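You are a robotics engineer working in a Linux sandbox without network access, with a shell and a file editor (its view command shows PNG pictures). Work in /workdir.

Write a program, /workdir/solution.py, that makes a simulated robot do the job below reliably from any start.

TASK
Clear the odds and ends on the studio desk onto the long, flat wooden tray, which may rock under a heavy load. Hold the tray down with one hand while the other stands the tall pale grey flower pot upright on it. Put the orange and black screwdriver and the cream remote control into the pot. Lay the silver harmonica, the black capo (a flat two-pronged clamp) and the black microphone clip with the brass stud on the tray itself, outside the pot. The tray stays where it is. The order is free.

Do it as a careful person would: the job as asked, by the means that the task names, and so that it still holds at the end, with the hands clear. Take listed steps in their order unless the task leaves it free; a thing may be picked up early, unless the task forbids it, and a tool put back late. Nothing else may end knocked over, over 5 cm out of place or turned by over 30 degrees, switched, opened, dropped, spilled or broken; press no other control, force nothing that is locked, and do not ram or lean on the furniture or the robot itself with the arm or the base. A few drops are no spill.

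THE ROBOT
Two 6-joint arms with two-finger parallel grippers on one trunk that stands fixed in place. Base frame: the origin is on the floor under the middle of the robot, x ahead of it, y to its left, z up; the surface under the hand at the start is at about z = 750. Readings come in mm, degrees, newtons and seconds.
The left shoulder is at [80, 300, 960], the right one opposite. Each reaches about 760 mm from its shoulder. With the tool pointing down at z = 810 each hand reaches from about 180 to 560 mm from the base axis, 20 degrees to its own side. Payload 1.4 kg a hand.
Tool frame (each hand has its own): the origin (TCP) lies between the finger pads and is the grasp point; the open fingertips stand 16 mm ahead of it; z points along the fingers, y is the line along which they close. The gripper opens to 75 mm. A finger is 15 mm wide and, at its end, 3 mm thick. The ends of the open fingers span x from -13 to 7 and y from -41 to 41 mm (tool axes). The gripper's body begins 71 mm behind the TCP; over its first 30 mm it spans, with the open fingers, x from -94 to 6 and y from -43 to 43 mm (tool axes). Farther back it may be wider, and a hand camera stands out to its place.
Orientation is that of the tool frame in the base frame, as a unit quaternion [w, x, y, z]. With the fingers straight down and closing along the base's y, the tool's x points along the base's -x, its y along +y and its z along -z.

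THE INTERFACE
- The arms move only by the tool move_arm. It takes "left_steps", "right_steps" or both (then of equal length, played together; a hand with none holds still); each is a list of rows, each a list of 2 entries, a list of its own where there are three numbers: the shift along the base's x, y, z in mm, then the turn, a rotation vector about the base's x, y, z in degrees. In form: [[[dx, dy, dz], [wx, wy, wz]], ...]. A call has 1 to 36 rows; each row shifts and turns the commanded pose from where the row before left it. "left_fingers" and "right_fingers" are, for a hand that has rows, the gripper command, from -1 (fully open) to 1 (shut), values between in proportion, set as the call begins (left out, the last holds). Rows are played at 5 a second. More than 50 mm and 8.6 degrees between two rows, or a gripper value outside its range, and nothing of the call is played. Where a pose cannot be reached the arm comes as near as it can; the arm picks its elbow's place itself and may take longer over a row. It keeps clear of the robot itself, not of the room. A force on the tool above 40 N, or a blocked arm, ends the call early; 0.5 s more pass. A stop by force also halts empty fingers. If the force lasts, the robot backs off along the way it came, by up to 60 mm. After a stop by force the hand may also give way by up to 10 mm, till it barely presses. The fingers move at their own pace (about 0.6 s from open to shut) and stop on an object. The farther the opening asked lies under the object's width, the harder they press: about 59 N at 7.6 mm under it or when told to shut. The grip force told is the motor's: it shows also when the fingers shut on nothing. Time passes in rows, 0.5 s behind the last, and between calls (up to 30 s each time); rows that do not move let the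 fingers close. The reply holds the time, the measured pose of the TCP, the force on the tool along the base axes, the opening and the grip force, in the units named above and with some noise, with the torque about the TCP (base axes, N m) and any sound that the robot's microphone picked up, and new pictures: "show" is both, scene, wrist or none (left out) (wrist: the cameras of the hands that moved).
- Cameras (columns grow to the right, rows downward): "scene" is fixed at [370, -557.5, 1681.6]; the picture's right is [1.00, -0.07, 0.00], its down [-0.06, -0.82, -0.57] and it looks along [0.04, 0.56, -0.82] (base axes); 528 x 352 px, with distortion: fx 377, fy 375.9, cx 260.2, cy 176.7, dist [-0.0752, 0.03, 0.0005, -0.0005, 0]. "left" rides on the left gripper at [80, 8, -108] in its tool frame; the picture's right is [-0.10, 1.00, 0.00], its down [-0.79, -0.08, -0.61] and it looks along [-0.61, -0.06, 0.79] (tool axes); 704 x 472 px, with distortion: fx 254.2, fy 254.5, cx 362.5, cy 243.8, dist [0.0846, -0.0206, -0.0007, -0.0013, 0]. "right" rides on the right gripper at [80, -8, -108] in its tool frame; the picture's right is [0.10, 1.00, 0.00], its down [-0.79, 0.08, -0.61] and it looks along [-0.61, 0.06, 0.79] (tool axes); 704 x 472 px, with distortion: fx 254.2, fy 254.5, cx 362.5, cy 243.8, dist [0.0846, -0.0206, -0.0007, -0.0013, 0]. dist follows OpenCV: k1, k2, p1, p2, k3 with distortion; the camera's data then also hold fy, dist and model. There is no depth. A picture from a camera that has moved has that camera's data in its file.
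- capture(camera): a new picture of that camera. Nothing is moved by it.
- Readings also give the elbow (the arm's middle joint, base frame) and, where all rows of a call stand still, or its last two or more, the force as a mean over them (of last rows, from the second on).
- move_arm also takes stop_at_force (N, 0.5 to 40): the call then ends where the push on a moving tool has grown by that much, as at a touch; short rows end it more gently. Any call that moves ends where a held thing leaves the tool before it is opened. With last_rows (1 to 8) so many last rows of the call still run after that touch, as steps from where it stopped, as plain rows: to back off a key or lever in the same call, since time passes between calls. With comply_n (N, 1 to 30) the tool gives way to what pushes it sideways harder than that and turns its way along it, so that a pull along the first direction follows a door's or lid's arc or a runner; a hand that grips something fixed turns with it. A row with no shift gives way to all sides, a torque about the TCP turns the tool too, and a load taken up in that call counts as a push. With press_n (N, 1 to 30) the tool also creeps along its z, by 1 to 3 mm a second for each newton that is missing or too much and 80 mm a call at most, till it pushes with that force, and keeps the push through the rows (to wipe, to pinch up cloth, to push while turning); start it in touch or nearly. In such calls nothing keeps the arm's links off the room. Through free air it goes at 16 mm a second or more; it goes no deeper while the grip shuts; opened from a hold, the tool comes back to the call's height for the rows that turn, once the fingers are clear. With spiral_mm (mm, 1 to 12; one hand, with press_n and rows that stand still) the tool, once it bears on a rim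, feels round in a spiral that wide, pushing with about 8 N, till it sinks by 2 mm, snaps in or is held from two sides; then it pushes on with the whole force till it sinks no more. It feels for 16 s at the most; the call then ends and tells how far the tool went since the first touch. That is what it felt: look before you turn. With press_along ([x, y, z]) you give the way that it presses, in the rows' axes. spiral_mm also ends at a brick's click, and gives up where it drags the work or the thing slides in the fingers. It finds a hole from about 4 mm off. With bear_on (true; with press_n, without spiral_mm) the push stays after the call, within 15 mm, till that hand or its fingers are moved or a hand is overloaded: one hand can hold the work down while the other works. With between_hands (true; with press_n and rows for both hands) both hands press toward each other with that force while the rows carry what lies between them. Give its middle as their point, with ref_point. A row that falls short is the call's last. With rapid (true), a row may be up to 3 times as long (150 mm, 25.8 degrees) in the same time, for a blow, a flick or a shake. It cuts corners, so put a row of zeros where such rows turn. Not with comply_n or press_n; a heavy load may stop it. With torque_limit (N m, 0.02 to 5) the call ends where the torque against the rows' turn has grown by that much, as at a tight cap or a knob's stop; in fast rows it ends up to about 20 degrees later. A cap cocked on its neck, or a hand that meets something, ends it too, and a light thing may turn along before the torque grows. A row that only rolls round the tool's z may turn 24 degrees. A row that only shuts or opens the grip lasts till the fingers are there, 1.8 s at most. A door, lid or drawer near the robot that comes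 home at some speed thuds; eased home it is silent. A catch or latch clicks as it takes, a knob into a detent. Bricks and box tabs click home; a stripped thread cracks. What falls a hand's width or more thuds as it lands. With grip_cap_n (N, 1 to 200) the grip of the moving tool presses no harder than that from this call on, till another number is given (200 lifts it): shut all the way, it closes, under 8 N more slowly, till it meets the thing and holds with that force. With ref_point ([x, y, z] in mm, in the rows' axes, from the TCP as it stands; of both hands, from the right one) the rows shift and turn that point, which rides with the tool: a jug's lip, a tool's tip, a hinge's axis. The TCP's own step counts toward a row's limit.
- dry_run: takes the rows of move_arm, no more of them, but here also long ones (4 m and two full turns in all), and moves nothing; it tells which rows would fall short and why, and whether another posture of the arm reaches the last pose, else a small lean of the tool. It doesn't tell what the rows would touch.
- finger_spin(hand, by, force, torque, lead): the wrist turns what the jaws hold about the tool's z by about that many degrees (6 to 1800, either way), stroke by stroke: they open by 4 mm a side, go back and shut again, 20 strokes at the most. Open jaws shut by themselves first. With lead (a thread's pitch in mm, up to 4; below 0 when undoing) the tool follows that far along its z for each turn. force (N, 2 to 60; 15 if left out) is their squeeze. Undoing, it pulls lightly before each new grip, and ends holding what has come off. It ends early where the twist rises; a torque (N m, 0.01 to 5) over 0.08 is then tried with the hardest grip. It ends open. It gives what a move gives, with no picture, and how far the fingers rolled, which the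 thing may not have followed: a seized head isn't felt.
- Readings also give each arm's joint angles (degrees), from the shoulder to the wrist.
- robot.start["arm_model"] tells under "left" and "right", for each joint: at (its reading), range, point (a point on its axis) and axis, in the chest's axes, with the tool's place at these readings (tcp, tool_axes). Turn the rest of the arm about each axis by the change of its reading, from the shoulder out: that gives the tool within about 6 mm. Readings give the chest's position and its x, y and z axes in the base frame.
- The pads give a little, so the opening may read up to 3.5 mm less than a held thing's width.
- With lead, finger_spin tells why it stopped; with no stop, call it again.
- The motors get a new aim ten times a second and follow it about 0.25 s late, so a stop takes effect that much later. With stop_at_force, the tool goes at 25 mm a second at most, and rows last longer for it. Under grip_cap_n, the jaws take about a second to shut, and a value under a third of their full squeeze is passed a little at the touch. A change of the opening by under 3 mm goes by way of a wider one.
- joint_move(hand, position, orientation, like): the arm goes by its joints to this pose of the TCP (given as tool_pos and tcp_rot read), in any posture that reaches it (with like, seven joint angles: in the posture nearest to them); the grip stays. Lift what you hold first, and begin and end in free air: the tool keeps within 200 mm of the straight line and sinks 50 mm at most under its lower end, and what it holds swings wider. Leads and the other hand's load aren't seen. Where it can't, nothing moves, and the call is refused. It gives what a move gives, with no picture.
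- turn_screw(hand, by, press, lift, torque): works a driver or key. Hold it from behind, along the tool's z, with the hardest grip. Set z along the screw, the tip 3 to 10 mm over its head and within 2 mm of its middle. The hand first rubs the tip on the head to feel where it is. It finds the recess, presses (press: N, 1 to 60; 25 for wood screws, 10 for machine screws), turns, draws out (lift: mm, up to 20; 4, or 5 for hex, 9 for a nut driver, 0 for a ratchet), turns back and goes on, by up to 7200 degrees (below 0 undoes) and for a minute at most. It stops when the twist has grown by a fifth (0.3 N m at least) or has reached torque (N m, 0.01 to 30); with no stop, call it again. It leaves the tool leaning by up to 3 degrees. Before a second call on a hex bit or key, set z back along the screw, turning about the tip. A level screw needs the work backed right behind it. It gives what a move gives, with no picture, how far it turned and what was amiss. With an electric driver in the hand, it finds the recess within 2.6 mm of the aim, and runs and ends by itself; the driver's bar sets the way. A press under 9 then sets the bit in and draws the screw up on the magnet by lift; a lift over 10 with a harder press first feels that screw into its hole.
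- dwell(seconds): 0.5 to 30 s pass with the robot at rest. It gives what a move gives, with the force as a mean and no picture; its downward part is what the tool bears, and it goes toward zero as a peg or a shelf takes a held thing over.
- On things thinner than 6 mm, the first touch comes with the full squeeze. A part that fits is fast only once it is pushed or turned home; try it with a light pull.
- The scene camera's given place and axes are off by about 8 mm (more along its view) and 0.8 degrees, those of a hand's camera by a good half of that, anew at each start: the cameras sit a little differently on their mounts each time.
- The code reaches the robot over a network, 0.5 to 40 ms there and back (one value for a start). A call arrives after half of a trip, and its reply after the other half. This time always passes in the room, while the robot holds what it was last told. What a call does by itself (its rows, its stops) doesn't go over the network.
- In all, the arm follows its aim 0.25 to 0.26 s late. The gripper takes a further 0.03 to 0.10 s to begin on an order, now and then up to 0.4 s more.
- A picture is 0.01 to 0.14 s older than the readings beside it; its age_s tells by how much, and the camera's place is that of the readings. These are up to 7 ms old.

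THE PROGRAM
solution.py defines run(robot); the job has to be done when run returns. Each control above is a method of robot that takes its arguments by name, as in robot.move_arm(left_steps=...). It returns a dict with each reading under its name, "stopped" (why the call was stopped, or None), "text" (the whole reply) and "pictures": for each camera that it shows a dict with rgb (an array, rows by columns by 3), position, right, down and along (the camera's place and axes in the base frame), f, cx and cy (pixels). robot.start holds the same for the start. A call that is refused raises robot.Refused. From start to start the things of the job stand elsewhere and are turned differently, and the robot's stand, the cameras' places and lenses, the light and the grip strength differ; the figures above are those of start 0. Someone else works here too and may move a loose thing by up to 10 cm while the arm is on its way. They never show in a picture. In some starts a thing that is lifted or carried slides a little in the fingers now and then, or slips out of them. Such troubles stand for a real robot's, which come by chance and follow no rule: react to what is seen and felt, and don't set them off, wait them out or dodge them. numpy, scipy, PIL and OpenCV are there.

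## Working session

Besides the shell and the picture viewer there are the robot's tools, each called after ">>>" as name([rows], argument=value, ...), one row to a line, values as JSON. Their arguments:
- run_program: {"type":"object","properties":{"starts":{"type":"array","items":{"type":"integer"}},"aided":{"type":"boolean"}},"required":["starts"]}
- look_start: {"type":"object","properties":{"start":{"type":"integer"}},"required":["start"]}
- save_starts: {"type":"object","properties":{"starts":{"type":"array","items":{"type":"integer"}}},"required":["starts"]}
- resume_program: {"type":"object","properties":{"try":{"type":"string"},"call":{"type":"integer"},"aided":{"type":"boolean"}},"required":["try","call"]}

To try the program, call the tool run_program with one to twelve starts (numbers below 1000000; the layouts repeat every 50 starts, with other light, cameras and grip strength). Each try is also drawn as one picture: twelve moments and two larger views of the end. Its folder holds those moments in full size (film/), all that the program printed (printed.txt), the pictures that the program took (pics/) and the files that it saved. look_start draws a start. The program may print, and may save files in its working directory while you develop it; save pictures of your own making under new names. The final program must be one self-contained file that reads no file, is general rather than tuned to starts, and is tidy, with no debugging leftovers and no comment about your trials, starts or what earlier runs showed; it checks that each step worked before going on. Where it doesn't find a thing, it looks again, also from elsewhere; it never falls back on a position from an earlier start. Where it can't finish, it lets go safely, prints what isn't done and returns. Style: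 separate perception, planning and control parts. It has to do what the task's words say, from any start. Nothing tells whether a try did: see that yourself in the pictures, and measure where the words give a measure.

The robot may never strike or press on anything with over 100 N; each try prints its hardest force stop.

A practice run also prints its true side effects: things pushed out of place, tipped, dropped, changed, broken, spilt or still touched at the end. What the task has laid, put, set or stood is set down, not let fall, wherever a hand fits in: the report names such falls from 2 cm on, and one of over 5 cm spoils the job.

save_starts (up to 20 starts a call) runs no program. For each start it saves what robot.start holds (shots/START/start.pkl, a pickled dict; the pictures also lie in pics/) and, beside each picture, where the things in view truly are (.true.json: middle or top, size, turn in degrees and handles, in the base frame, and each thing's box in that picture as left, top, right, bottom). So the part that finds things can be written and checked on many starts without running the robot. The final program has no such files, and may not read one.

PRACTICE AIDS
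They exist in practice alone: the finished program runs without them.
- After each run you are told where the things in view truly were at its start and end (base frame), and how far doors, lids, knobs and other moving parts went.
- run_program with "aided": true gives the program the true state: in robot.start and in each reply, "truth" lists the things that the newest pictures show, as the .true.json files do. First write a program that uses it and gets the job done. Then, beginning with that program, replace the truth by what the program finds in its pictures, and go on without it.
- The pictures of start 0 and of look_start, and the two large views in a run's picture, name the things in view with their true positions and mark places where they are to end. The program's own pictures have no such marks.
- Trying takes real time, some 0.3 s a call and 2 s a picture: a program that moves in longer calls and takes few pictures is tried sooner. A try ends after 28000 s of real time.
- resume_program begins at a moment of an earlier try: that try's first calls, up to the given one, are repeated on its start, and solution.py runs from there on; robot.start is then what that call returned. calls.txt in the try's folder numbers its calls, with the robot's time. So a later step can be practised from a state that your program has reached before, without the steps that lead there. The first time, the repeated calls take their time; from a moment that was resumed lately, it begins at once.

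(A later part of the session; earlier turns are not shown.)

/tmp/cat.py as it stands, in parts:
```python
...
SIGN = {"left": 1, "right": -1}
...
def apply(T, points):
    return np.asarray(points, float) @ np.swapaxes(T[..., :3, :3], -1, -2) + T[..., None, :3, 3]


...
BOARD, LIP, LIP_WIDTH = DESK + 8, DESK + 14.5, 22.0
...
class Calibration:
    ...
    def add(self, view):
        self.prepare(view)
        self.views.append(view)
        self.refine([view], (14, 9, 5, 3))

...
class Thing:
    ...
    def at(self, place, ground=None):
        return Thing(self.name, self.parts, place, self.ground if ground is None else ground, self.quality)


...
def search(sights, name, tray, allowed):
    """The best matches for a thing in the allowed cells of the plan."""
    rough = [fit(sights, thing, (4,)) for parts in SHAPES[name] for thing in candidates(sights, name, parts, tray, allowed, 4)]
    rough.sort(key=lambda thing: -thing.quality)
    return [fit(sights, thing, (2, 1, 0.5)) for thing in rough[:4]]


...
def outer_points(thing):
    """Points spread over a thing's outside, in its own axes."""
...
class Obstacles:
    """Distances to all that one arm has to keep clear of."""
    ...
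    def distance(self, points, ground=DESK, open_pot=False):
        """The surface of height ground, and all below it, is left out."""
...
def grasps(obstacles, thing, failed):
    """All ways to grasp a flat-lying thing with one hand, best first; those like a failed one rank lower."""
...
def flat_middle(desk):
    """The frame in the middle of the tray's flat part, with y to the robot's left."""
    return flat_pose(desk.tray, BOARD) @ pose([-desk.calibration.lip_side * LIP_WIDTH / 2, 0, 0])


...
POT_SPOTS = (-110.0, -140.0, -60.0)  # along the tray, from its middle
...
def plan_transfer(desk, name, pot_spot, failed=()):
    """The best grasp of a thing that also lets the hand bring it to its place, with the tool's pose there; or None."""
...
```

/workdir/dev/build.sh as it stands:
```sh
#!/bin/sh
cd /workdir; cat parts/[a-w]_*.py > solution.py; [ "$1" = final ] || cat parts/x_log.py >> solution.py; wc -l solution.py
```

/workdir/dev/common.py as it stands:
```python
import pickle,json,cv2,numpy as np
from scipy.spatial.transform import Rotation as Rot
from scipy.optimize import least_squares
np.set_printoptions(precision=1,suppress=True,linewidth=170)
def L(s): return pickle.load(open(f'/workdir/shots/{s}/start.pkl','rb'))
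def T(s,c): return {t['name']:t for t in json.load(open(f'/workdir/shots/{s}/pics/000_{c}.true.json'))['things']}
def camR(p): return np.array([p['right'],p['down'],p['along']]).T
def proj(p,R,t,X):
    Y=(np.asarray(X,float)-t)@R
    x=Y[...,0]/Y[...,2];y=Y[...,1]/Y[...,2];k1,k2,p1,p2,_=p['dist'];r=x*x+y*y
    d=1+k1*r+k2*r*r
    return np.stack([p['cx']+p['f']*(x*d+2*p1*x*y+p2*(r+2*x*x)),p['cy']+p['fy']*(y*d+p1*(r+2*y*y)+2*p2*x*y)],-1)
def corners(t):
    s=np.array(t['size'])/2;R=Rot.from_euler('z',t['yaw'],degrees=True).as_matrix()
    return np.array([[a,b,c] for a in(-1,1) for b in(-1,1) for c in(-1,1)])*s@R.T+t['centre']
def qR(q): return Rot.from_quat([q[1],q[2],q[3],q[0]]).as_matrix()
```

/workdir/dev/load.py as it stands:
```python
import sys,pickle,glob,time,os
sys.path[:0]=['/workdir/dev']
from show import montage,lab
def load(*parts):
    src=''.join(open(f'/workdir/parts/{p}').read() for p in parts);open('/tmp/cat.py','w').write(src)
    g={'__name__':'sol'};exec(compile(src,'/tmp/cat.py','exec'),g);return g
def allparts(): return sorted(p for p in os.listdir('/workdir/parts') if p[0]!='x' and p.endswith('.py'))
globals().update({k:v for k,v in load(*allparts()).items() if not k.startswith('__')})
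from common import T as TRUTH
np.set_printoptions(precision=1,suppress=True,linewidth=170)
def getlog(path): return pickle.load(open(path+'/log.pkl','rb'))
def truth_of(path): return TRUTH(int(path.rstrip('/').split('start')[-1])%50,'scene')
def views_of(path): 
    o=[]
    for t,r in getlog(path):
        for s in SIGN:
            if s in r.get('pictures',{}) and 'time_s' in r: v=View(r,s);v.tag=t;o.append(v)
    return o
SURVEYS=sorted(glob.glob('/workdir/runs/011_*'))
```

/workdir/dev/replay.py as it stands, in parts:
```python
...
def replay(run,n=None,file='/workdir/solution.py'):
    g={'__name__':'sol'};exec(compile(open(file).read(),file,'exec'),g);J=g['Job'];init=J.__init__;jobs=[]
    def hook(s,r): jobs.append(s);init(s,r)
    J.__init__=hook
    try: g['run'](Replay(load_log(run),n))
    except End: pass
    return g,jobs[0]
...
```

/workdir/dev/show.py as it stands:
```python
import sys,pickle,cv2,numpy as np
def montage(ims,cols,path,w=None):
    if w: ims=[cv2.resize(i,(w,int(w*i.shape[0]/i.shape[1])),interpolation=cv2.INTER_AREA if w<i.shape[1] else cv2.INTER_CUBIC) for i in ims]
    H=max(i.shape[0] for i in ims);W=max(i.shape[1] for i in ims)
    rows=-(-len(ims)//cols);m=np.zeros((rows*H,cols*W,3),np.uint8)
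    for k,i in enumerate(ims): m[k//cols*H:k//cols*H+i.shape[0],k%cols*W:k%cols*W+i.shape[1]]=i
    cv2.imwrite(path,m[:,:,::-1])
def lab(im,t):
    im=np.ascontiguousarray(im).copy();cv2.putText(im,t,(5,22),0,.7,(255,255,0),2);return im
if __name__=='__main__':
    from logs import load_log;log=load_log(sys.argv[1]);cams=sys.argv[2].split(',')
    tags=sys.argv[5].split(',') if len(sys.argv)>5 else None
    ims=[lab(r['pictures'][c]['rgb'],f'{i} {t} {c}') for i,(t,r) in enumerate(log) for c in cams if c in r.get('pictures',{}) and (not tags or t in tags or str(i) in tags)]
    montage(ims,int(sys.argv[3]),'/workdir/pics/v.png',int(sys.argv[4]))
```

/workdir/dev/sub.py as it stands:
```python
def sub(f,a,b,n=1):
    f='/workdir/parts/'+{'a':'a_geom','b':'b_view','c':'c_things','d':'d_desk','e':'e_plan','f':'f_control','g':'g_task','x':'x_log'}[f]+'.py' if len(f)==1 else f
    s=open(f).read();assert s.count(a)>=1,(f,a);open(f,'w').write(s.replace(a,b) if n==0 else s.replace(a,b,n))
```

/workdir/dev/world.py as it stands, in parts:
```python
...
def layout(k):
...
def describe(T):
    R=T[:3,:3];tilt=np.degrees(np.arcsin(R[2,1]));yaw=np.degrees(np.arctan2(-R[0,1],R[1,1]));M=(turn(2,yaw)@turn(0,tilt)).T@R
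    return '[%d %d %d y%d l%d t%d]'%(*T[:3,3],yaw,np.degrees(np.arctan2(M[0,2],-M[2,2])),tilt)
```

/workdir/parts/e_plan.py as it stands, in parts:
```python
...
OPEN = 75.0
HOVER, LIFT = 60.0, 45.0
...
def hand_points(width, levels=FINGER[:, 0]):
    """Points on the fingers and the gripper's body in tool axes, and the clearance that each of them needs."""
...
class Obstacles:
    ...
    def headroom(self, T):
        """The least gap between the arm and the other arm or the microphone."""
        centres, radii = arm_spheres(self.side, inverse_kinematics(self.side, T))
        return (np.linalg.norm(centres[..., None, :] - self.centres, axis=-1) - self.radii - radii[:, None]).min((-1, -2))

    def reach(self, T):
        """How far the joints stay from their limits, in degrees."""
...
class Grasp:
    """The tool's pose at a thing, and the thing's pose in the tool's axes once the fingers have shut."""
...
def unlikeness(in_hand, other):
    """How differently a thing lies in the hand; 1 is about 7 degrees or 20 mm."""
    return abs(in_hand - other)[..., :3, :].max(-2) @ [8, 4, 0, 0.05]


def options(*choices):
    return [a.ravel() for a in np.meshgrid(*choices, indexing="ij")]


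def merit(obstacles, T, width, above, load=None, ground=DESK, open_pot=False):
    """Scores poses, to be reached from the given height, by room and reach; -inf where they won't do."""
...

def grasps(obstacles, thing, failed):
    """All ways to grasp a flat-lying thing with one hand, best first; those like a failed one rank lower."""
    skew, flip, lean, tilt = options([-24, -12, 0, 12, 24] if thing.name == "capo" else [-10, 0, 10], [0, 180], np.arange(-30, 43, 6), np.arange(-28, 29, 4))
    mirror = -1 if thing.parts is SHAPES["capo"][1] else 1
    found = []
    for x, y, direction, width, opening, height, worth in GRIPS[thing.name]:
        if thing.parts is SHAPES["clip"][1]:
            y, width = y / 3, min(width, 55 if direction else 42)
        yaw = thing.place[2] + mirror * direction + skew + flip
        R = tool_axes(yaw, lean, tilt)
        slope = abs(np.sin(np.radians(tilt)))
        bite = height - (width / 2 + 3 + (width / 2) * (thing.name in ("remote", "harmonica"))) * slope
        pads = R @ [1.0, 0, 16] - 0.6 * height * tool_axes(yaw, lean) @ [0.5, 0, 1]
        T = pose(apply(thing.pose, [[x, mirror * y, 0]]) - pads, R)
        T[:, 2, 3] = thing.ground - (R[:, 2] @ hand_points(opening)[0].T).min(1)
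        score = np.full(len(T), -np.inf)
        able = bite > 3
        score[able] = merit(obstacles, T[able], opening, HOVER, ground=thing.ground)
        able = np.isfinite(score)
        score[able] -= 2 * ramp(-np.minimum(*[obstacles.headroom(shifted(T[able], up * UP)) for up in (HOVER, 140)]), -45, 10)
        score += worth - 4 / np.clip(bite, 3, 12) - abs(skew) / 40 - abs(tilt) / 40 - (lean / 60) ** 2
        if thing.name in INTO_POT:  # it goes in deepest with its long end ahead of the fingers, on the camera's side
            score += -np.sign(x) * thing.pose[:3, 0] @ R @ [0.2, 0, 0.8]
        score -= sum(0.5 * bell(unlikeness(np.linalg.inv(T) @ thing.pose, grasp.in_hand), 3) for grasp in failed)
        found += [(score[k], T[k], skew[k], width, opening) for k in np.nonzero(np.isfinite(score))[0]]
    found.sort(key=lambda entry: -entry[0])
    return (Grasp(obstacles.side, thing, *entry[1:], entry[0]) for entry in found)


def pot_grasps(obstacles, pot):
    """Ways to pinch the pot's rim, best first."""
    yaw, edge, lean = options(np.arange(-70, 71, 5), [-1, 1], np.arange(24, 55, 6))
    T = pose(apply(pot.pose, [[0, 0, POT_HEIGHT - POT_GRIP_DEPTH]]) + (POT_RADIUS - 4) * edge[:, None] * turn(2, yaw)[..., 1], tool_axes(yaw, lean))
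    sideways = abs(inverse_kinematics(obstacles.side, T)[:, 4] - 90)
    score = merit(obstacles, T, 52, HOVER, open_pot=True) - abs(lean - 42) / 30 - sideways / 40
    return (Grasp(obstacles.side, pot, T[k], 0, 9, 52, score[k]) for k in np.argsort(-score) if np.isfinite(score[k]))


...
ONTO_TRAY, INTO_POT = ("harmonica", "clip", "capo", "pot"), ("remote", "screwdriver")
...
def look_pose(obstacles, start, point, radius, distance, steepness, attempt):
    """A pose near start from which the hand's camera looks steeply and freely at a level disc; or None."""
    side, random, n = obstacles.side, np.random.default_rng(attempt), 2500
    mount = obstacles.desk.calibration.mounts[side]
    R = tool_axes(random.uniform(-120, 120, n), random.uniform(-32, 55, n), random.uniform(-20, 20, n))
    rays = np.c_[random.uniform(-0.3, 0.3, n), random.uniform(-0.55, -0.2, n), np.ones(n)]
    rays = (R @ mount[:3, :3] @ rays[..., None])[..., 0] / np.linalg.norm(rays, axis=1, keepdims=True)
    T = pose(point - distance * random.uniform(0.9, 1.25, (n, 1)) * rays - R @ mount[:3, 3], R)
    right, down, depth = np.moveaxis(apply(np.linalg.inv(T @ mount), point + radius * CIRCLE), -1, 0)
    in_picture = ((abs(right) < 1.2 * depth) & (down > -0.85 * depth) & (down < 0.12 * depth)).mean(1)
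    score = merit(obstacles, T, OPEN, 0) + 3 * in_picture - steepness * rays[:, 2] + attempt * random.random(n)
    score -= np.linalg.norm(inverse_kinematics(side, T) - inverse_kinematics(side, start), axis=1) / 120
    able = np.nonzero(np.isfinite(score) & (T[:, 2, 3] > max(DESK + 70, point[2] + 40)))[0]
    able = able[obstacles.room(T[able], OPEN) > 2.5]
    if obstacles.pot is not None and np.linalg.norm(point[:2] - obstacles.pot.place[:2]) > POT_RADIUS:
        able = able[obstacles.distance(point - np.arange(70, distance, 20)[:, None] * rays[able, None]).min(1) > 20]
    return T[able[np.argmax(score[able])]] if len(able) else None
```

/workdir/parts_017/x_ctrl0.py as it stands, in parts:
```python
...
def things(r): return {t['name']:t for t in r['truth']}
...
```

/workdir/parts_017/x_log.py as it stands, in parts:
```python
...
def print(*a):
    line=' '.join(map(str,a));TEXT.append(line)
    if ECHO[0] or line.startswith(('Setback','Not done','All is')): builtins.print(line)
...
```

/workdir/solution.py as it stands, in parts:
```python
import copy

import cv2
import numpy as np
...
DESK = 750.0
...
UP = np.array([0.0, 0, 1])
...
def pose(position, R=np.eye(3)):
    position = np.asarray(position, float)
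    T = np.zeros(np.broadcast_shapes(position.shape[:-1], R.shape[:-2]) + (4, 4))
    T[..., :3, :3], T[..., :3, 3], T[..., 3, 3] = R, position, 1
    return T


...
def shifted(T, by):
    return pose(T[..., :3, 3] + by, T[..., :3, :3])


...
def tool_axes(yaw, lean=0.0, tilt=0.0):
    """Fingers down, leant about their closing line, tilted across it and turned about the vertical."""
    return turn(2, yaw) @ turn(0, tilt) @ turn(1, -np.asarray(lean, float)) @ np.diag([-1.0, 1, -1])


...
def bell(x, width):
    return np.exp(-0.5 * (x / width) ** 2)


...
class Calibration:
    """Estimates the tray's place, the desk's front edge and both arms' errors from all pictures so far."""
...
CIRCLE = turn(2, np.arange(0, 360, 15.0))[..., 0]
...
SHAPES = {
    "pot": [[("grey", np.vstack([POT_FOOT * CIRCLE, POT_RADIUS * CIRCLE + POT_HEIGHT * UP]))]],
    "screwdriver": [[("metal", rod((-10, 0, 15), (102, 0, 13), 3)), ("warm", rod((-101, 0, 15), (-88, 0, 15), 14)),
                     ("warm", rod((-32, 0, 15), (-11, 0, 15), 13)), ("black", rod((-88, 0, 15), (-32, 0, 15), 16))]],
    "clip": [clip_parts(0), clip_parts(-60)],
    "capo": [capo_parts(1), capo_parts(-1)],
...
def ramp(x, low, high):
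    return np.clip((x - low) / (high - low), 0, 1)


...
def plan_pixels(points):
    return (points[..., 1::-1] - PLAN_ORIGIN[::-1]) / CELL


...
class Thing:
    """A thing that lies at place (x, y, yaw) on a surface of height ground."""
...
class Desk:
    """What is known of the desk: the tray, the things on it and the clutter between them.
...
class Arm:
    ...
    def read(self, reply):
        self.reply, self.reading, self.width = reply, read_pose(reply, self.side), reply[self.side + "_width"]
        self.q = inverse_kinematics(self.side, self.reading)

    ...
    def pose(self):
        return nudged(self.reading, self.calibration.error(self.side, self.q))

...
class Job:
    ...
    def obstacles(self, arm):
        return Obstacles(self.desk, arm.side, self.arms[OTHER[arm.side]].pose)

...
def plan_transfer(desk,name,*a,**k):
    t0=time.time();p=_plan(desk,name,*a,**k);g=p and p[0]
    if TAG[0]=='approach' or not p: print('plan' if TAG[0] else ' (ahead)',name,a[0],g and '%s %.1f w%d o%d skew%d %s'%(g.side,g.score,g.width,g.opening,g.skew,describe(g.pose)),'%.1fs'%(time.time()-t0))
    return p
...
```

```bash
cd /workdir; cat > /tmp/mv.py <<'E'
import re,glob,numpy as np
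for f in sorted(glob.glob('runs/01[1-9]*/debug.txt'))+sorted(glob.glob('runs/01[1-4]*/printed.txt')):
    last={};out=[];gr=set();cur=None
    for l in open(f):
        m=re.search(r'find (\w+) \[\s*([-\d.]+)\s+([-\d.]+)\s+([-\d.]+)\s*\] q([\d.]+)',l)
        if m and float(m[5])>.6:
            n=m[1];p=np.array([float(m[k]) for k in (2,3,4)])
            if n in last and 18<np.linalg.norm((p-last[n])[:2])<115 and n not in gr: out.append((n,last[n],p-last[n]))
            last[n]=p;cur=n
        if 'grip ' in l and cur: gr.add(cur)
    print(f,out)
E
python /tmp/mv.py; cd dev; python - <<'E'
from load import *
t={}
for c in('left','right','scene'): t.update(TRUTH(5,c))
for n,v in t.items(): print(n,{k:v[k] for k in v if k not in('box','name')})
E
```

```text
runs/015_start1/debug.txt [('harmonica', array([395.2, 198.1, -17.9]), array([26.7, -7.5,  1.4])), ('harmonica', array([430.9, 188.2, 165.4]), array([-44.3,  12.2,  -3.4])), ('harmonica', array([386.6, 200.4, 162. ]), array([21.3, -6.9,  0.9])), ('harmonica', array([392.8, 206.5, 162. ]), array([ 16.5, -10.1,   0. ])), ('pot', array([ 611., -217.,    0.]), array([ 68.5, -54.5,   0. ]))]
runs/015_start10/debug.txt [('pot', array([ 617. , -171.5,    0. ]), array([-6.5, 22.5,  0. ])), ('pot', array([ 610.5, -149. ,    0. ]), array([ 11.5, -15.5,   0. ]))]
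runs/015_start25/debug.txt []
runs/015_start36/debug.txt [('pot', array([ 673., -221.,    0.]), array([18.5,  3. ,  0. ]))]
runs/015_start39/debug.txt [('capo', array([625.7,  -0.7,  -1.6]), array([-37.4,  59.3, 333.4]))]
runs/015_start44/debug.txt []
runs/017_start58/debug.txt []
runs/017_start60/debug.txt []
runs/017_start75/debug.txt [('remote', array([ 332.4, -376.7,   75. ]), array([ 1.1, 32.1, -0.6]))]
runs/017_start86/debug.txt [('remote', array([ 433.2, -364.3,   90.1]), array([ 24.8, -58.5,  -1.8]))]
runs/011_start23/printed.txt []
runs/011_start36/printed.txt []
runs/011_start39/printed.txt []
runs/011_start4/printed.txt []
runs/011_start44/printed.txt []
runs/011_start9/printed.txt []
runs/012_start5/printed.txt []
runs/013_start5/printed.txt []
runs/014_start1/printed.txt [('capo', array([ 479.5, -514.6,  264.8]), array([ -20.2,  -46.4, -265.6])), ('capo', array([ 459.3, -561. ,   -0.8]), array([ 22.3,  47.2, 262.2]))]
runs/014_start3/printed.txt []
runs/014_start4/printed.txt []
runs/014_start9/printed.txt [('screwdriver', array([528.4, 146.5,  89.1]), array([  0.4, -27.1,   3.8]))]
capo {'centre': [574.0, -48.0, 756.0], 'size': [73.0, 52.0, 12.0], 'yaw': -90.0, 'tilt': 0, 'foot_top_z': [750.0, 762.0]}
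keyboard tray {'centre': [450.0, -10.0, 757.0], 'size': [440.0, 150.0, 14.0], 'yaw': -90.0, 'tilt': 0, 'foot_top_z': [750.0, 764.0]}
flower pot {'centre': [620.0, -170.0, 843.0], 'size': [148.0, 144.0, 185.0], 'yaw': -90.0, 'tilt': 0, 'foot_top_z': [750.0, 935.0]}
cross screwdriver {'centre': [580.0, 100.0, 765.0], 'size': [204.0, 34.0, 31.0], 'yaw': -90.0, 'tilt': 0, 'foot_top_z': [750.0, 781.0], 'handles': [[580.0, 156.0, 765.0]]}
remote control {'centre': [378.0, -395.0, 755.0], 'size': [34.0, 110.0, 11.0], 'yaw': 6.0, 'tilt': 0, 'foot_top_z': [750.0, 761.0]}
harmonica {'centre': [385.0, 269.0, 760.0], 'size': [102.0, 28.0, 21.0], 'yaw': -90.0, 'tilt': 0, 'foot_top_z': [750.0, 771.0]}
microphone clip {'centre': [500.0, 252.0, 765.0], 'size': [52.0, 55.0, 30.0], 'yaw': -90.0, 'tilt': 0, 'foot_top_z': [750.0, 780.0]}
fifth c mini keyboard key {'centre': [431.0, 320.0, 767.0], 'handles': [[412.0, 321.0, 769.0]], 'moves': 'turns', 'axis': [-0.03, -1.0, 0.0], 'pivot': [488.0, 318.0, 761.0], 'now': -0.0, 'shut_open': [0.0, 3.0]}
fourth b mini keyboard key {'centre': [429.0, 338.0, 767.0], 'handles': [[413.0, 339.0, 769.0]], 'moves': 'turns', 'axis': [-0.03, -1.0, 0.0], 'pivot': [488.0, 336.0, 761.0], 'now': -0.0, 'shut_open': [0.0, 3.0]}
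stop key {'centre': [471.0, -323.0, 779.0], 'handles': [[471.0, -323.0, 781.0]], 'moves': 'slides', 'axis': [0.0, 0.0, -1.0], 'now': -0.0, 'shut_open': [0.0, 3.0]}
fourth a sharp mini keyboard key {'centre': [448.0, 347.0, 773.0], 'handles': [[432.0, 347.0, 778.0]], 'moves': 'turns', 'axis': [-0.03, -1.0, 0.0], 'pivot': [489.0, 345.0, 761.0], 'now': -0.0, 'shut_open': [0.0, 3.0]}
fourth a mini keyboard key {'centre': [426.0, 357.0, 767.0], 'handles': [[414.0, 357.0, 769.0]], 'moves': 'turns', 'axis': [-0.03, -1.0, 0.0], 'pivot': [489.0, 354.0, 761.0], 'now': -0.0, 'shut_open': [0.0, 3.0]}
play key {'centre': [471.0, -351.0, 779.0], 'handles': [[471.0, -351.0, 781.0]], 'moves': 'slides', 'axis': [0.0, 0.0, -1.0], 'now': -0.0, 'shut_open': [0.0, 3.0]}
fourth g sharp mini keyboard key {'centre': [449.0, 365.0, 773.0], 'handles': [[433.0, 365.0, 778.0]], 'moves': 'turns', 'axis': [-0.03, -1.0, 0.0], 'pivot': [489.0, 363.0, 761.0], 'now': -0.0, 'shut_open': [0.0, 3.0]}
fourth g mini keyboard key {'centre': [426.0, 375.0, 767.0], 'handles': [[414.0, 375.0, 769.0]], 'moves': 'turns', 'axis': [-0.03, -1.0, 0.0], 'pivot': [490.0, 372.0, 761.0], 'now': -0.0, 'shut_open': [0.0, 3.0]}
fourth f sharp mini keyboard key {'centre': [450.0, 383.0, 773.0], 'handles': [[433.0, 383.0, 778.0]], 'moves': 'turns', 'axis': [-0.03, -1.0, 0.0], 'pivot': [490.0, 381.0, 761.0], 'now': -0.0, 'shut_open': [0.0, 3.0]}
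```

View /workdir/runs/017_start60/film.png

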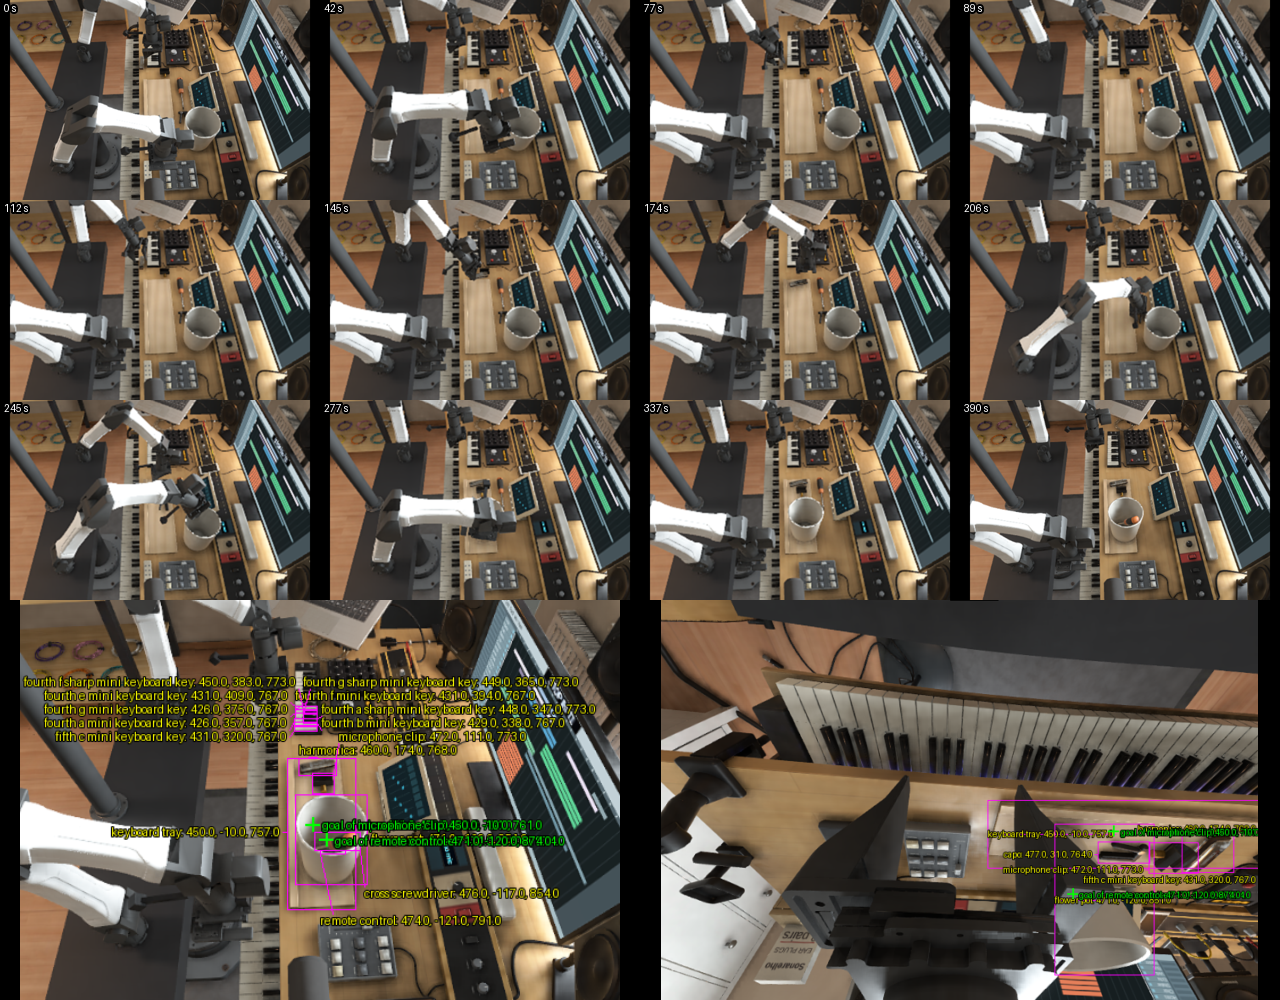

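```bash
cd /workdir/dev; export OMP_NUM_THREADS=1 OPENBLAS_NUM_THREADS=1; cat load.py logs.py replay.py; python - <<'E'
from load import *
for k in (10,28):
  t={}
  for c in('left','right','scene'): t.update(TRUTH(k,c))
  print(t['harmonica'],t['keyboard tray']['centre'])
E
python show.py /workdir/runs/017_start60 left 3 600 10,12,20,21,30,44
```

```text
import sys,pickle,glob,time,os
sys.path[:0]=['/workdir/dev']
from show import montage,lab
def load(*parts):
    src=''.join(open(f'/workdir/parts/{p}').read() for p in parts);open('/tmp/cat.py','w').write(src)
    g={'__name__':'sol'};exec(compile(src,'/tmp/cat.py','exec'),g);return g
def allparts(): return sorted(p for p in os.listdir('/workdir/parts') if p[0]!='x' and p.endswith('.py'))
globals().update({k:v for k,v in load(*allparts()).items() if not k.startswith('__')})
from common import T as TRUTH
np.set_printoptions(precision=1,suppress=True,linewidth=170)
def getlog(path): return pickle.load(open(path+'/log.pkl','rb'))
def truth_of(path): return TRUTH(int(path.rstrip('/').split('start')[-1])%50,'scene')
def views_of(path): 
    o=[]
    for t,r in getlog(path):
        for s in SIGN:
            if s in r.get('pictures',{}) and 'time_s' in r: v=View(r,s);v.tag=t;o.append(v)
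    return o
SURVEYS=sorted(glob.glob('/workdir/runs/011_*'))
import pickle,glob,json,cv2,numpy as np
def load_log(run):
    if not run.startswith(('runs','/')): run=glob.glob('/workdir/runs/%s_*'%run)[0]
    log=pickle.load(open(run+'/log.pkl','rb'))
    for side in('left','right'):
        files=sorted(glob.glob(run+'/pics/*_%s.png'%side))
        for _,r in log:
            p=r.get('pictures',{}).get(side)
            if p is not None and 'rgb' not in p:
                f=files.pop(0);p['rgb']=np.ascontiguousarray(cv2.imread(f)[:,:,::-1])
    return log
# feeds a try's recorded replies to the program, to look at its decisions again
import sys,runpy,pickle,numpy as np
sys.path.insert(0,'/workdir/dev')
from logs import load_log
class End(BaseException): pass
class Replay:
    replay=True;Refused=KeyError
    def __init__(s,log,n): s.log=log[:n];s.start=log[0][1];s.k=0
    def move_arm(s,**k):
        s.k+=1
        if s.k>=len(s.log): raise End
        return s.log[s.k][1]
def replay(run,n=None,file='/workdir/solution.py'):
    g={'__name__':'sol'};exec(compile(open(file).read(),file,'exec'),g);J=g['Job'];init=J.__init__;jobs=[]
    def hook(s,r): jobs.append(s);init(s,r)
    J.__init__=hook
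    try: g['run'](Replay(load_log(run),n))
    except End: pass
    return g,jobs[0]
if __name__=='__main__': replay(sys.argv[1],int(sys.argv[2]) if len(sys.argv)>2 else None)
{'name': 'harmonica', 'centre': [367.0, 341.0, 760.0], 'size': [102.0, 28.0, 21.0], 'yaw': -93.0, 'tilt': 0, 'foot_top_z': [750.0, 771.0], 'box': [351, 157, 385, 176]} [450.0, -10.0, 757.0]
{'name': 'harmonica', 'centre': [362.0, 348.0, 760.0], 'size': [102.0, 28.0, 21.0], 'yaw': 90.0, 'tilt': 0, 'foot_top_z': [750.0, 771.0], 'box': [368, 177, 403, 194]} [450.0, -10.0, 757.0]
```

View /workdir/pics/v.png

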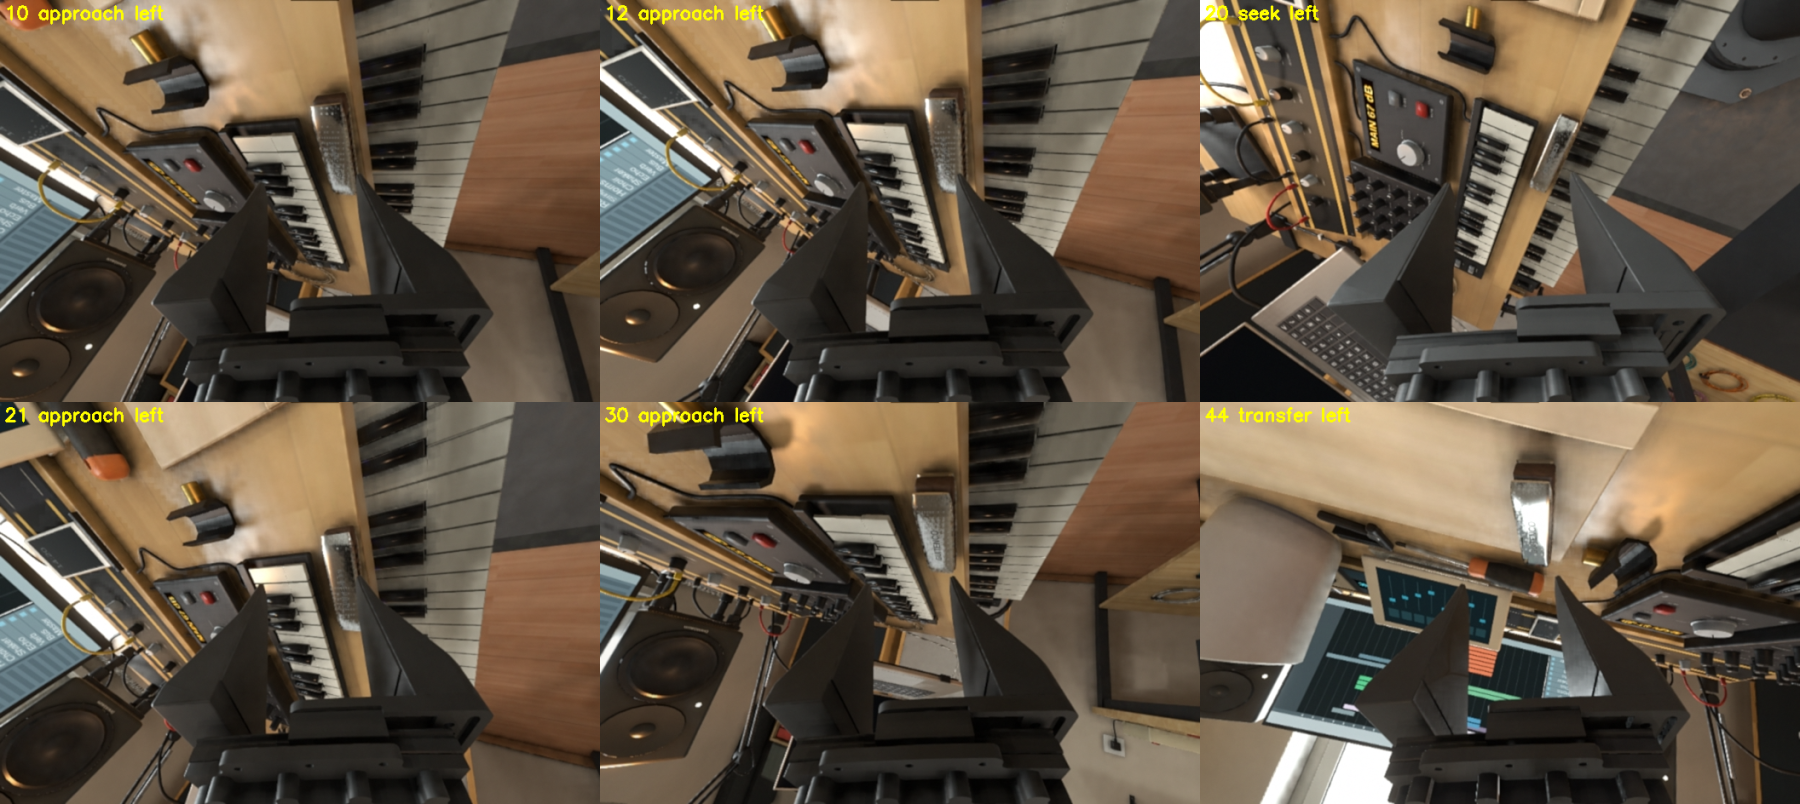

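```bash
cd /workdir/dev; export OMP_NUM_THREADS=1 OPENBLAS_NUM_THREADS=1; cat sub.py; cat > cover.py <<'E'
# how often a displaced thing has a plan
from world import *
cv2.setNumThreads(1)
def staged(k,name):
    D=layout(k);M=flat_middle(D)
    order=['harmonica','clip','capo','pot','remote','screwdriver']
    spot={'harmonica':(0,185,0),'clip':(12,125,0),'capo':(12,45,0),'pot':(4,-110,0)}
    for n in order[:order.index(name)]:
        if n in spot: D.things[n]=D.things[n].at(np.r_[apply(M,[[*spot[n][:2],0]])[0,:2],spot[n][2]],BOARD)
        else: del D.things[n]
    return D
def case(seed,name):
    r=np.random.default_rng(seed);k=int(r.integers(50));D=staged(k,name);t=D.things[name];ob=Obstacles(D,'left',None,[name])
    for _ in range(3000):
        a=r.uniform(0,2*np.pi);n=t.at(t.place+np.r_[r.uniform(25,100)*np.array([np.cos(a),np.sin(a)]),r.uniform(-30,30)*(name!='pot')])
        P=apply(n.pose,outer_points(n));Q=np.concatenate([P+f*(P[::-1]-P) for f in(0,.2,.4)])
        if ob.distance(Q).min()>3 and P[:,0].min()>D.front-3: D.things[name]=n;return k,D,t
    return k,D,t
def job(a):
    seed,name=a;k,D,t=case(seed,name);t0=time.time();n=D.things[name];best=None
    for spot in POT_SPOTS if name=='pot' else POT_SPOTS[:1]:
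        best=best or plan_transfer(D,name,spot)
    gs=[] if name=='pot' else [next(grasps(Obstacles(D,s),n,()),None) for s in SIGN]
    print(name,seed,'L%d'%k,n.place,n.place-t.place,'PLAN %.1f %s'%(best[0].score,best[0].side) if best else 'GRASP' if any(gs) else 'NONE','%ds'%(time.time()-t0),flush=True)
if __name__=='__main__':
    from multiprocessing import Pool
    with Pool(2) as p: p.map(job,[(s,n) for n in sys.argv[2:] for s in range(int(sys.argv[1]))],1)
E
timeout 570 python cover.py 40 harmonica clip capo pot screwdriver remote > /tmp/cov.txt; awk '{r="NONE"; if($0~/PLAN/)r="PLAN"; if($0~/GRASP/)r="GRASP"; c[$1" "r]++} END{for(k in c)print k,c[k]}' /tmp/cov.txt | sort; grep -v PLAN /tmp/cov.txt
```

```text
def sub(f,a,b,n=1):
    f='/workdir/parts/'+{'a':'a_geom','b':'b_view','c':'c_things','d':'d_desk','e':'e_plan','f':'f_control','g':'g_task','x':'x_log'}[f]+'.py' if len(f)==1 else f
    s=open(f).read();assert s.count(a)>=1,(f,a);open(f,'w').write(s.replace(a,b) if n==0 else s.replace(a,b,n))
capo NONE 2
capo PLAN 38
clip PLAN 40
harmonica PLAN 40
pot PLAN 40
remote GRASP 1
remote NONE 1
remote PLAN 38
screwdriver NONE 3
screwdriver PLAN 37
capo 4 L36 [ 606.3 -128.2   -0.1] [-17.7 -30.2  -0.1] NONE 0s
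capo 19 L29 [611.1 -79.3  10.4] [-12.9 -31.3  10.4] NONE 0s
screwdriver 20 L44 [546.9 158.2 -88.6] [-33.1   8.2   1.4] NONE 1s
screwdriver 25 L25 [539.9 -43.2 -98.8] [  9.9 -93.2  -8.8] NONE 1s
screwdriver 28 L33 [606.9 121.8  87.6] [35.9  3.8 -9.4] NONE 0s
remote 4 L36 [ 458.9 -460.9   82.2] [ 23.9 -95.9  -7.8] GRASP 16s
remote 34 L3 [ 415.6 -324.9   86.3] [ 28.6 -17.9  -6.7] NONE 1s
```

```bash
cd /workdir/dev; export OMP_NUM_THREADS=1 OPENBLAS_NUM_THREADS=1; python - <<'E'
from sub import sub
sub('e','''        """The least gap as a multiple of the gap needed; fingers and load may touch the ground."""
        gaps, heights, margins = self.gaps(T, width, load, ground, open_pot)
        count = len(hand_points(width)[0])
        bulky = np.r_[np.nonzero(margins[:count] >= 5)[0], np.arange(-16, 0)]
        return np.minimum((gaps / margins).min(-1), (1.5 * heights[..., bulky] / margins[bulky]).min(-1))
''','''        """The least gap as a multiple of the gap needed; fingers and load may touch the ground, and get by with less."""
        gaps, heights, margins = self.gaps(T, width, load, ground, open_pot)
        count = len(hand_points(width)[0])
        bulky = np.r_[np.nonzero(margins[:count] >= 5)[0], np.arange(-16, 0)]
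        room = (np.minimum(gaps, 1.5 * heights)[..., bulky] / margins[bulky]).min(-1)
        return np.minimum((gaps / margins).min(-1), 3 * room - 2)
''')
sub('e','''def merit(obstacles, T, width, above, load=None, ground=DESK, open_pot=False):''','''def merit(obstacles, T, width, above, load=None, ground=DESK, open_pot=False, least=1.0):''')
sub('e','''        room[room >= 1] = np.minimum(room[room >= 1], 1.3 * obstacles.room(shifted(T[able[room >= 1]], above * UP), width, load, ground, open_pot))
    score[able] = np.where(room >= 1, 2 - 2 / np.clip(room, 1, 4) + np.minimum(reach[able], 8) / 12, -np.inf)
''','''        fits = room >= least
        room[fits] = np.minimum(room[fits], 1.3 * obstacles.room(shifted(T[able[fits]], above * UP), width, load, ground, open_pot))
    score[able] = np.where(room >= least, 2 - 2 / np.clip(room, least, 4) + np.minimum(reach[able], 8) / 12, -np.inf)
''')
sub('e','''# width there, the opening to come with, the height that the fingertips have to get under, and the grip's merit.
GRIPS = {
    "screwdriver": [(x, 0, 0, 32, opening, 18, merit + opening / 60) for x, merit in ((-76, 0.3), (-60, 0.2), (-46, 0)) for opening in (48, 58)],
    "remote": [(sign * x, 0, 0, 34, opening, 11, x / 80 + opening / 60) for x in (12, 28, 42) for sign in (-1, 1) for opening in (48, 60)],
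    "harmonica": [(x, 0, 0, 28, opening, 18, opening / 60 - abs(x) / 80) for x in (-30, -15, 0, 15, 30) for opening in (44, 58)],
    "capo": [(4, 2, 90, 43, 66, 8, 0.9), (18, -12, 90, 16, 34, 9, 0.5), (18, -22, 90, 16, 36, 9, 0.4),
             (-15, -12, 79, 9, 30, 8, 0.4), (-17, -21, 79, 9, 32, 8, 0.3)],
    "clip": [(0, -8, 0, 52, OPEN, 20, 0.9), (0, -8, 90, 55, OPEN, 12, 0.6), (0, -8, 0, 52, 68, 20, 0.6)],
}
''','''# width there, the widest opening to come with, the height that the fingertips have to get under, and the grip's merit.
GRIPS = {
    "screwdriver": [(x, 0, 0, 32, 58, 18, worth) for x, worth in ((-76, 1.3), (-60, 1.2), (-46, 1.0), (-24, 0.0))],
    "remote": [(x, 0, 0, 34, 60, 11, 1 + abs(x) / 80) for x in (-42, -28, -12, 12, 28, 42)],
    "harmonica": [(x, 0, 0, 28, 58, 18, 1 - abs(x) / 80) for x in (-30, -15, 0, 15, 30)],
    "capo": [(4, 2, 90, 43, 66, 8, 0.9), (18, -12, 90, 16, 34, 9, 0.5), (18, -22, 90, 16, 36, 9, 0.4),
             (-15, -12, 79, 9, 30, 8, 0.4), (-17, -21, 79, 9, 32, 8, 0.3)],
    "clip": [(0, -8, 0, 52, OPEN, 20, 0.9), (0, -8, 90, 55, OPEN, 12, 0.6)],
}
NARROWER, TIGHT = 0.6, 0.4  # the factor between the plays of the openings tried, and the least room for a grasp
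''')
E
python - <<'E'
s=open('/workdir/parts/e_plan.py').read()
a=s.index('def grasps(obstacles');b=s.index('def pot_grasps')
new='''def in_picture(camera, points):
    """The share of the points that a hand's camera has in its picture, above the fingers."""
    right, down, depth = np.moveaxis(apply(np.linalg.inv(camera), points), -1, 0)
    return ((abs(right) < 1.2 * depth) & (down > -0.85 * depth) & (down < 0.12 * depth)).mean(-1)


def grip_poses(thing, x, y, yaw, lean, tilt, height, opening):
    """Tool poses with the pads round a point of the thing and the lower fingertip on the ground."""
    R = tool_axes(yaw, lean, tilt)
    T = pose(apply(thing.pose, [[x, y, 0]]) - R @ [1.0, 0, 16] + 0.6 * height * tool_axes(yaw, lean) @ [0.5, 0, 1], R)
    T[:, 2, 3] = thing.ground - (R[:, 2] @ hand_points(opening)[0].T).min(1)
    return T


def grasps(obstacles, thing, failed):
    """All ways to grasp a flat-lying thing with one hand, best first; those like a failed one rank lower."""
    desk, mirror, found = obstacles.desk, -1 if thing.parts is SHAPES["capo"][1] else 1, []
    choices = options([-24, -12, 0, 12, 24] if thing.name == "capo" else [-10, 0, 10], [0, 180], np.arange(-30, 43, 6), np.arange(-28, 29, 4))
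    for (x, y, direction, width, widest, height, worth), narrowing in itertools.product(GRIPS[thing.name], NARROWER ** np.arange(3)):
        if thing.parts is SHAPES["clip"][1]:
            y, width = y / 3, min(width, 55 if direction else 42)
        opening, (skew, flip, lean, tilt) = width + narrowing * (widest - width), choices
        bite = height - (width / 2 + 3 + (width / 2) * (thing.name in ("remote", "harmonica"))) * abs(np.sin(np.radians(tilt)))
        play = opening * np.cos(np.radians(tilt)) - width / np.cos(np.radians(skew)) - 12 * abs(np.tan(np.radians(skew)))
        skew, flip, lean, tilt, bite, play = np.array([*choices, bite, play])[:, (bite > 3) & (play > 6)]
        T = grip_poses(thing, x, mirror * y, thing.place[2] + mirror * direction + skew + flip, lean, tilt, height, opening)
        score = merit(obstacles, T, opening, HOVER, ground=thing.ground, least=TIGHT)
        score += worth - 4 / np.minimum(bite, 12) - 9 / play - abs(skew) / 40 - abs(tilt) / 40 - (lean / 60) ** 2
        tips = apply(T, hand_points(opening, [8, 16])[0])
        able = np.isfinite(score) & ((tips[..., 0] > desk.front + 5) & (tips[..., 2] < thing.ground + 2)).any(1)
        T, score, skew = T[able], score[able], skew[able]
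        score -= 2 * ramp(-np.minimum(*[obstacles.headroom(shifted(T, up * UP)) for up in (HOVER, 140)]), -45, 10)
        score -= 2 * ramp(-in_picture(shifted(T, HOVER * UP) @ desk.calibration.mounts[obstacles.side], apply(thing.pose, outer_points(thing))), -0.6, -0.2)
        if thing.name in INTO_POT:  # it goes in deepest with its long end ahead of the fingers, on the camera's side
            score += -np.sign(x) * thing.pose[:3, 0] @ T[:, :3, :3] @ [0.2, 0, 0.8]
        score -= sum(0.5 * bell(unlikeness(np.linalg.inv(T) @ thing.pose, grasp.in_hand), 3) for grasp in failed)
        found += [(*entry, width, opening) for entry in zip(score, T, skew)]
    found.sort(key=lambda entry: -entry[0])
    return (Grasp(obstacles.side, thing, *entry[1:], entry[0]) for entry in found)


'''
s=s[:a]+new+s[b:]
s=s.replace('''    right, down, depth = np.moveaxis(apply(np.linalg.inv(T @ mount), point + radius * CIRCLE), -1, 0)
    in_picture = ((abs(right) < 1.2 * depth) & (down > -0.85 * depth) & (down < 0.12 * depth)).mean(1)
    score = merit(obstacles, T, OPEN, 0) + 3 * in_picture - steepness''','''    score = merit(obstacles, T, OPEN, 0) + 3 * in_picture(T @ mount, point + radius * CIRCLE) - steepness''')
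open('/workdir/parts/e_plan.py','w').write(s)
from sub import sub
sub('a','import copy\n','import copy\nimport itertools\n')
E
cd /workdir; dev/build.sh; cd dev; cat > /tmp/r86.py <<'E'
import sys;sys.path.insert(0,'/workdir/dev')
from replay import *
import pickle,time
g,J=replay('/workdir/runs/017_start86',78,'/workdir/runs/017_start86/solution.py')
D=J.desk
for v in D.calibration.views: v.tint=v.light=v.usable=None;v.lens={}
def plain(o): return {k:v for k,v in o.__dict__.items()}
pickle.dump(dict(C={**plain(D.calibration),'views':[dict(side=v.side,q=v.q,own_error=v.own_error) for v in D.calibration.views]},W=D.wood_seen,O=D.other_seen,things={n:(t.place,t.ground,[x is t.parts for x in g['SHAPES'][n]].index(True)) for n,t in D.things.items()}),open('/workdir/cache/d86.pkl','wb'))
E
timeout 560 python /tmp/r86.py | tail -5
```

```text
1795 solution.py
  contents 0.000 0.005
    77 seek r t244 [386 -362 889 y105 l-13 t5] e [-4.2  2.6 -1.4  0.4 -0.2 -0.3] w 74.6 b [ -5  -1   8 -10  -4  -4]
  find remote [ 458.  -422.8   88.3] q0.80 v0 pic 77 own [ 0.7  0.9 -0.   0.  -0.1  0.1]
plan remote -110.0 None 10.7s
Setback: no hand can take the remote to its place
```

```bash
cd /workdir/dev; export OMP_NUM_THREADS=1 OPENBLAS_NUM_THREADS=1; cat > snap.py <<'E'
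# the desk as a try knew it at some call, for trying the present planner on it
from world import *
import types,replay as rp
def snap(run,n):
    run=glob.glob('/workdir/runs/*'+run)[0];f='/workdir/cache/snap_%s_%d.pkl'%(run.split('/')[-1],n)
    if not os.path.exists(f):
        import io,contextlib
        with contextlib.redirect_stdout(io.StringIO()): g,J=rp.replay(run,n+1,run+'/solution.py')
        D=J.desk
        pickle.dump(dict(C={**D.calibration.__dict__,'views':[dict(side=v.side,q=v.q,own_error=v.own_error) for v in D.calibration.views]},W=D.wood_seen,O=D.other_seen,things={n:(t.place,t.ground,[x is t.parts for x in g['SHAPES'][n]].index(True)) for n,t in D.things.items()}),open(f,'wb'))
    d=pickle.load(open(f,'rb'));D=Desk.__new__(Desk);C=D.calibration=Calibration.__new__(Calibration);C.__dict__.update(d['C'])
    C.views=[types.SimpleNamespace(**v) for v in C.views];D.wood_seen,D.other_seen,D.lost=d['W'],d['O'],set()
    D.things={n:Thing(n,SHAPES[n][v],p,gr,.9) for n,(p,gr,v) in d['things'].items()}
    return D
def plan_pic(D,gs=(),centre=None,half=130,zoom=3):
    H=D.heights();im=cv2.applyColorMap(np.uint8(np.clip((H-DESK)*6,0,255)),cv2.COLORMAP_VIRIDIS)[:,:,::-1]
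    im=np.ascontiguousarray(cv2.resize(im,None,fx=zoom*2,fy=zoom*2,interpolation=cv2.INTER_NEAREST));px=lambda P:np.int32((plan_pixels(P)+.5)*zoom*2)
    if 'pot' in D.things: cv2.polylines(im,[px(D.things['pot'].solids[0][24:])],True,(255,255,255))
    cv2.polylines(im,[px(np.array([[D.front,-600,0],[D.front,600,0]]))],False,(255,255,255))
    for g in gs:
        for p in px(apply(g.pose,hand_points(g.opening,[0,8,16])[0][:-24])): cv2.circle(im,tuple(p.tolist()),2,(255,0,0),-1)
    c=px(np.array(centre));h=half*zoom;im=cv2.copyMakeBorder(im,h,h,h,h,0);return im[c[1]:c[1]+2*h,c[0]:c[0]+2*h][::-1,::-1]
def gtext(g): return g and '%s %.1f w%d o%d skew%d %s'%(g.side,g.score,g.width,g.opening,g.skew,describe(g.pose))
if __name__=='__main__':
    ims=[]
    for a in sys.argv[1:]:
        run,n,name=a.split(',');D=snap(run,int(n));t0=time.time();p=plan_transfer(D,name,-110);g=p and p[0];print(a,gtext(g),'%.1fs'%(time.time()-t0))
        for s in SIGN: print('   best',gtext(next(grasps(Obstacles(D,s),D.things[name],()),None)))
        ims.append(plan_pic(D,[g] if g else [],D.things[name].place))
    montage(ims,len(ims),'/workdir/pics/v.png',600)
E
cp ../cache/d86.pkl ../cache/snap_017_start86_77.pkl; timeout 560 python snap.py 017_start86,77,remote 017_start60,8,harmonica
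```

```text
017_start86,77,remote right -0.8 w34 o43 skew0 [455 -382 770 y88 l0 t-12] 18.3s
   best None
   best right -0.6 w34 o60 skew0 [454 -456 773 y-91 l42 t12]
017_start60,8,harmonica left -0.1 w28 o46 skew-10 [365 303 766 y76 l42 t0] 4.4s
   best left -0.1 w28 o46 skew-10 [365 303 766 y76 l42 t0]
   best None
```

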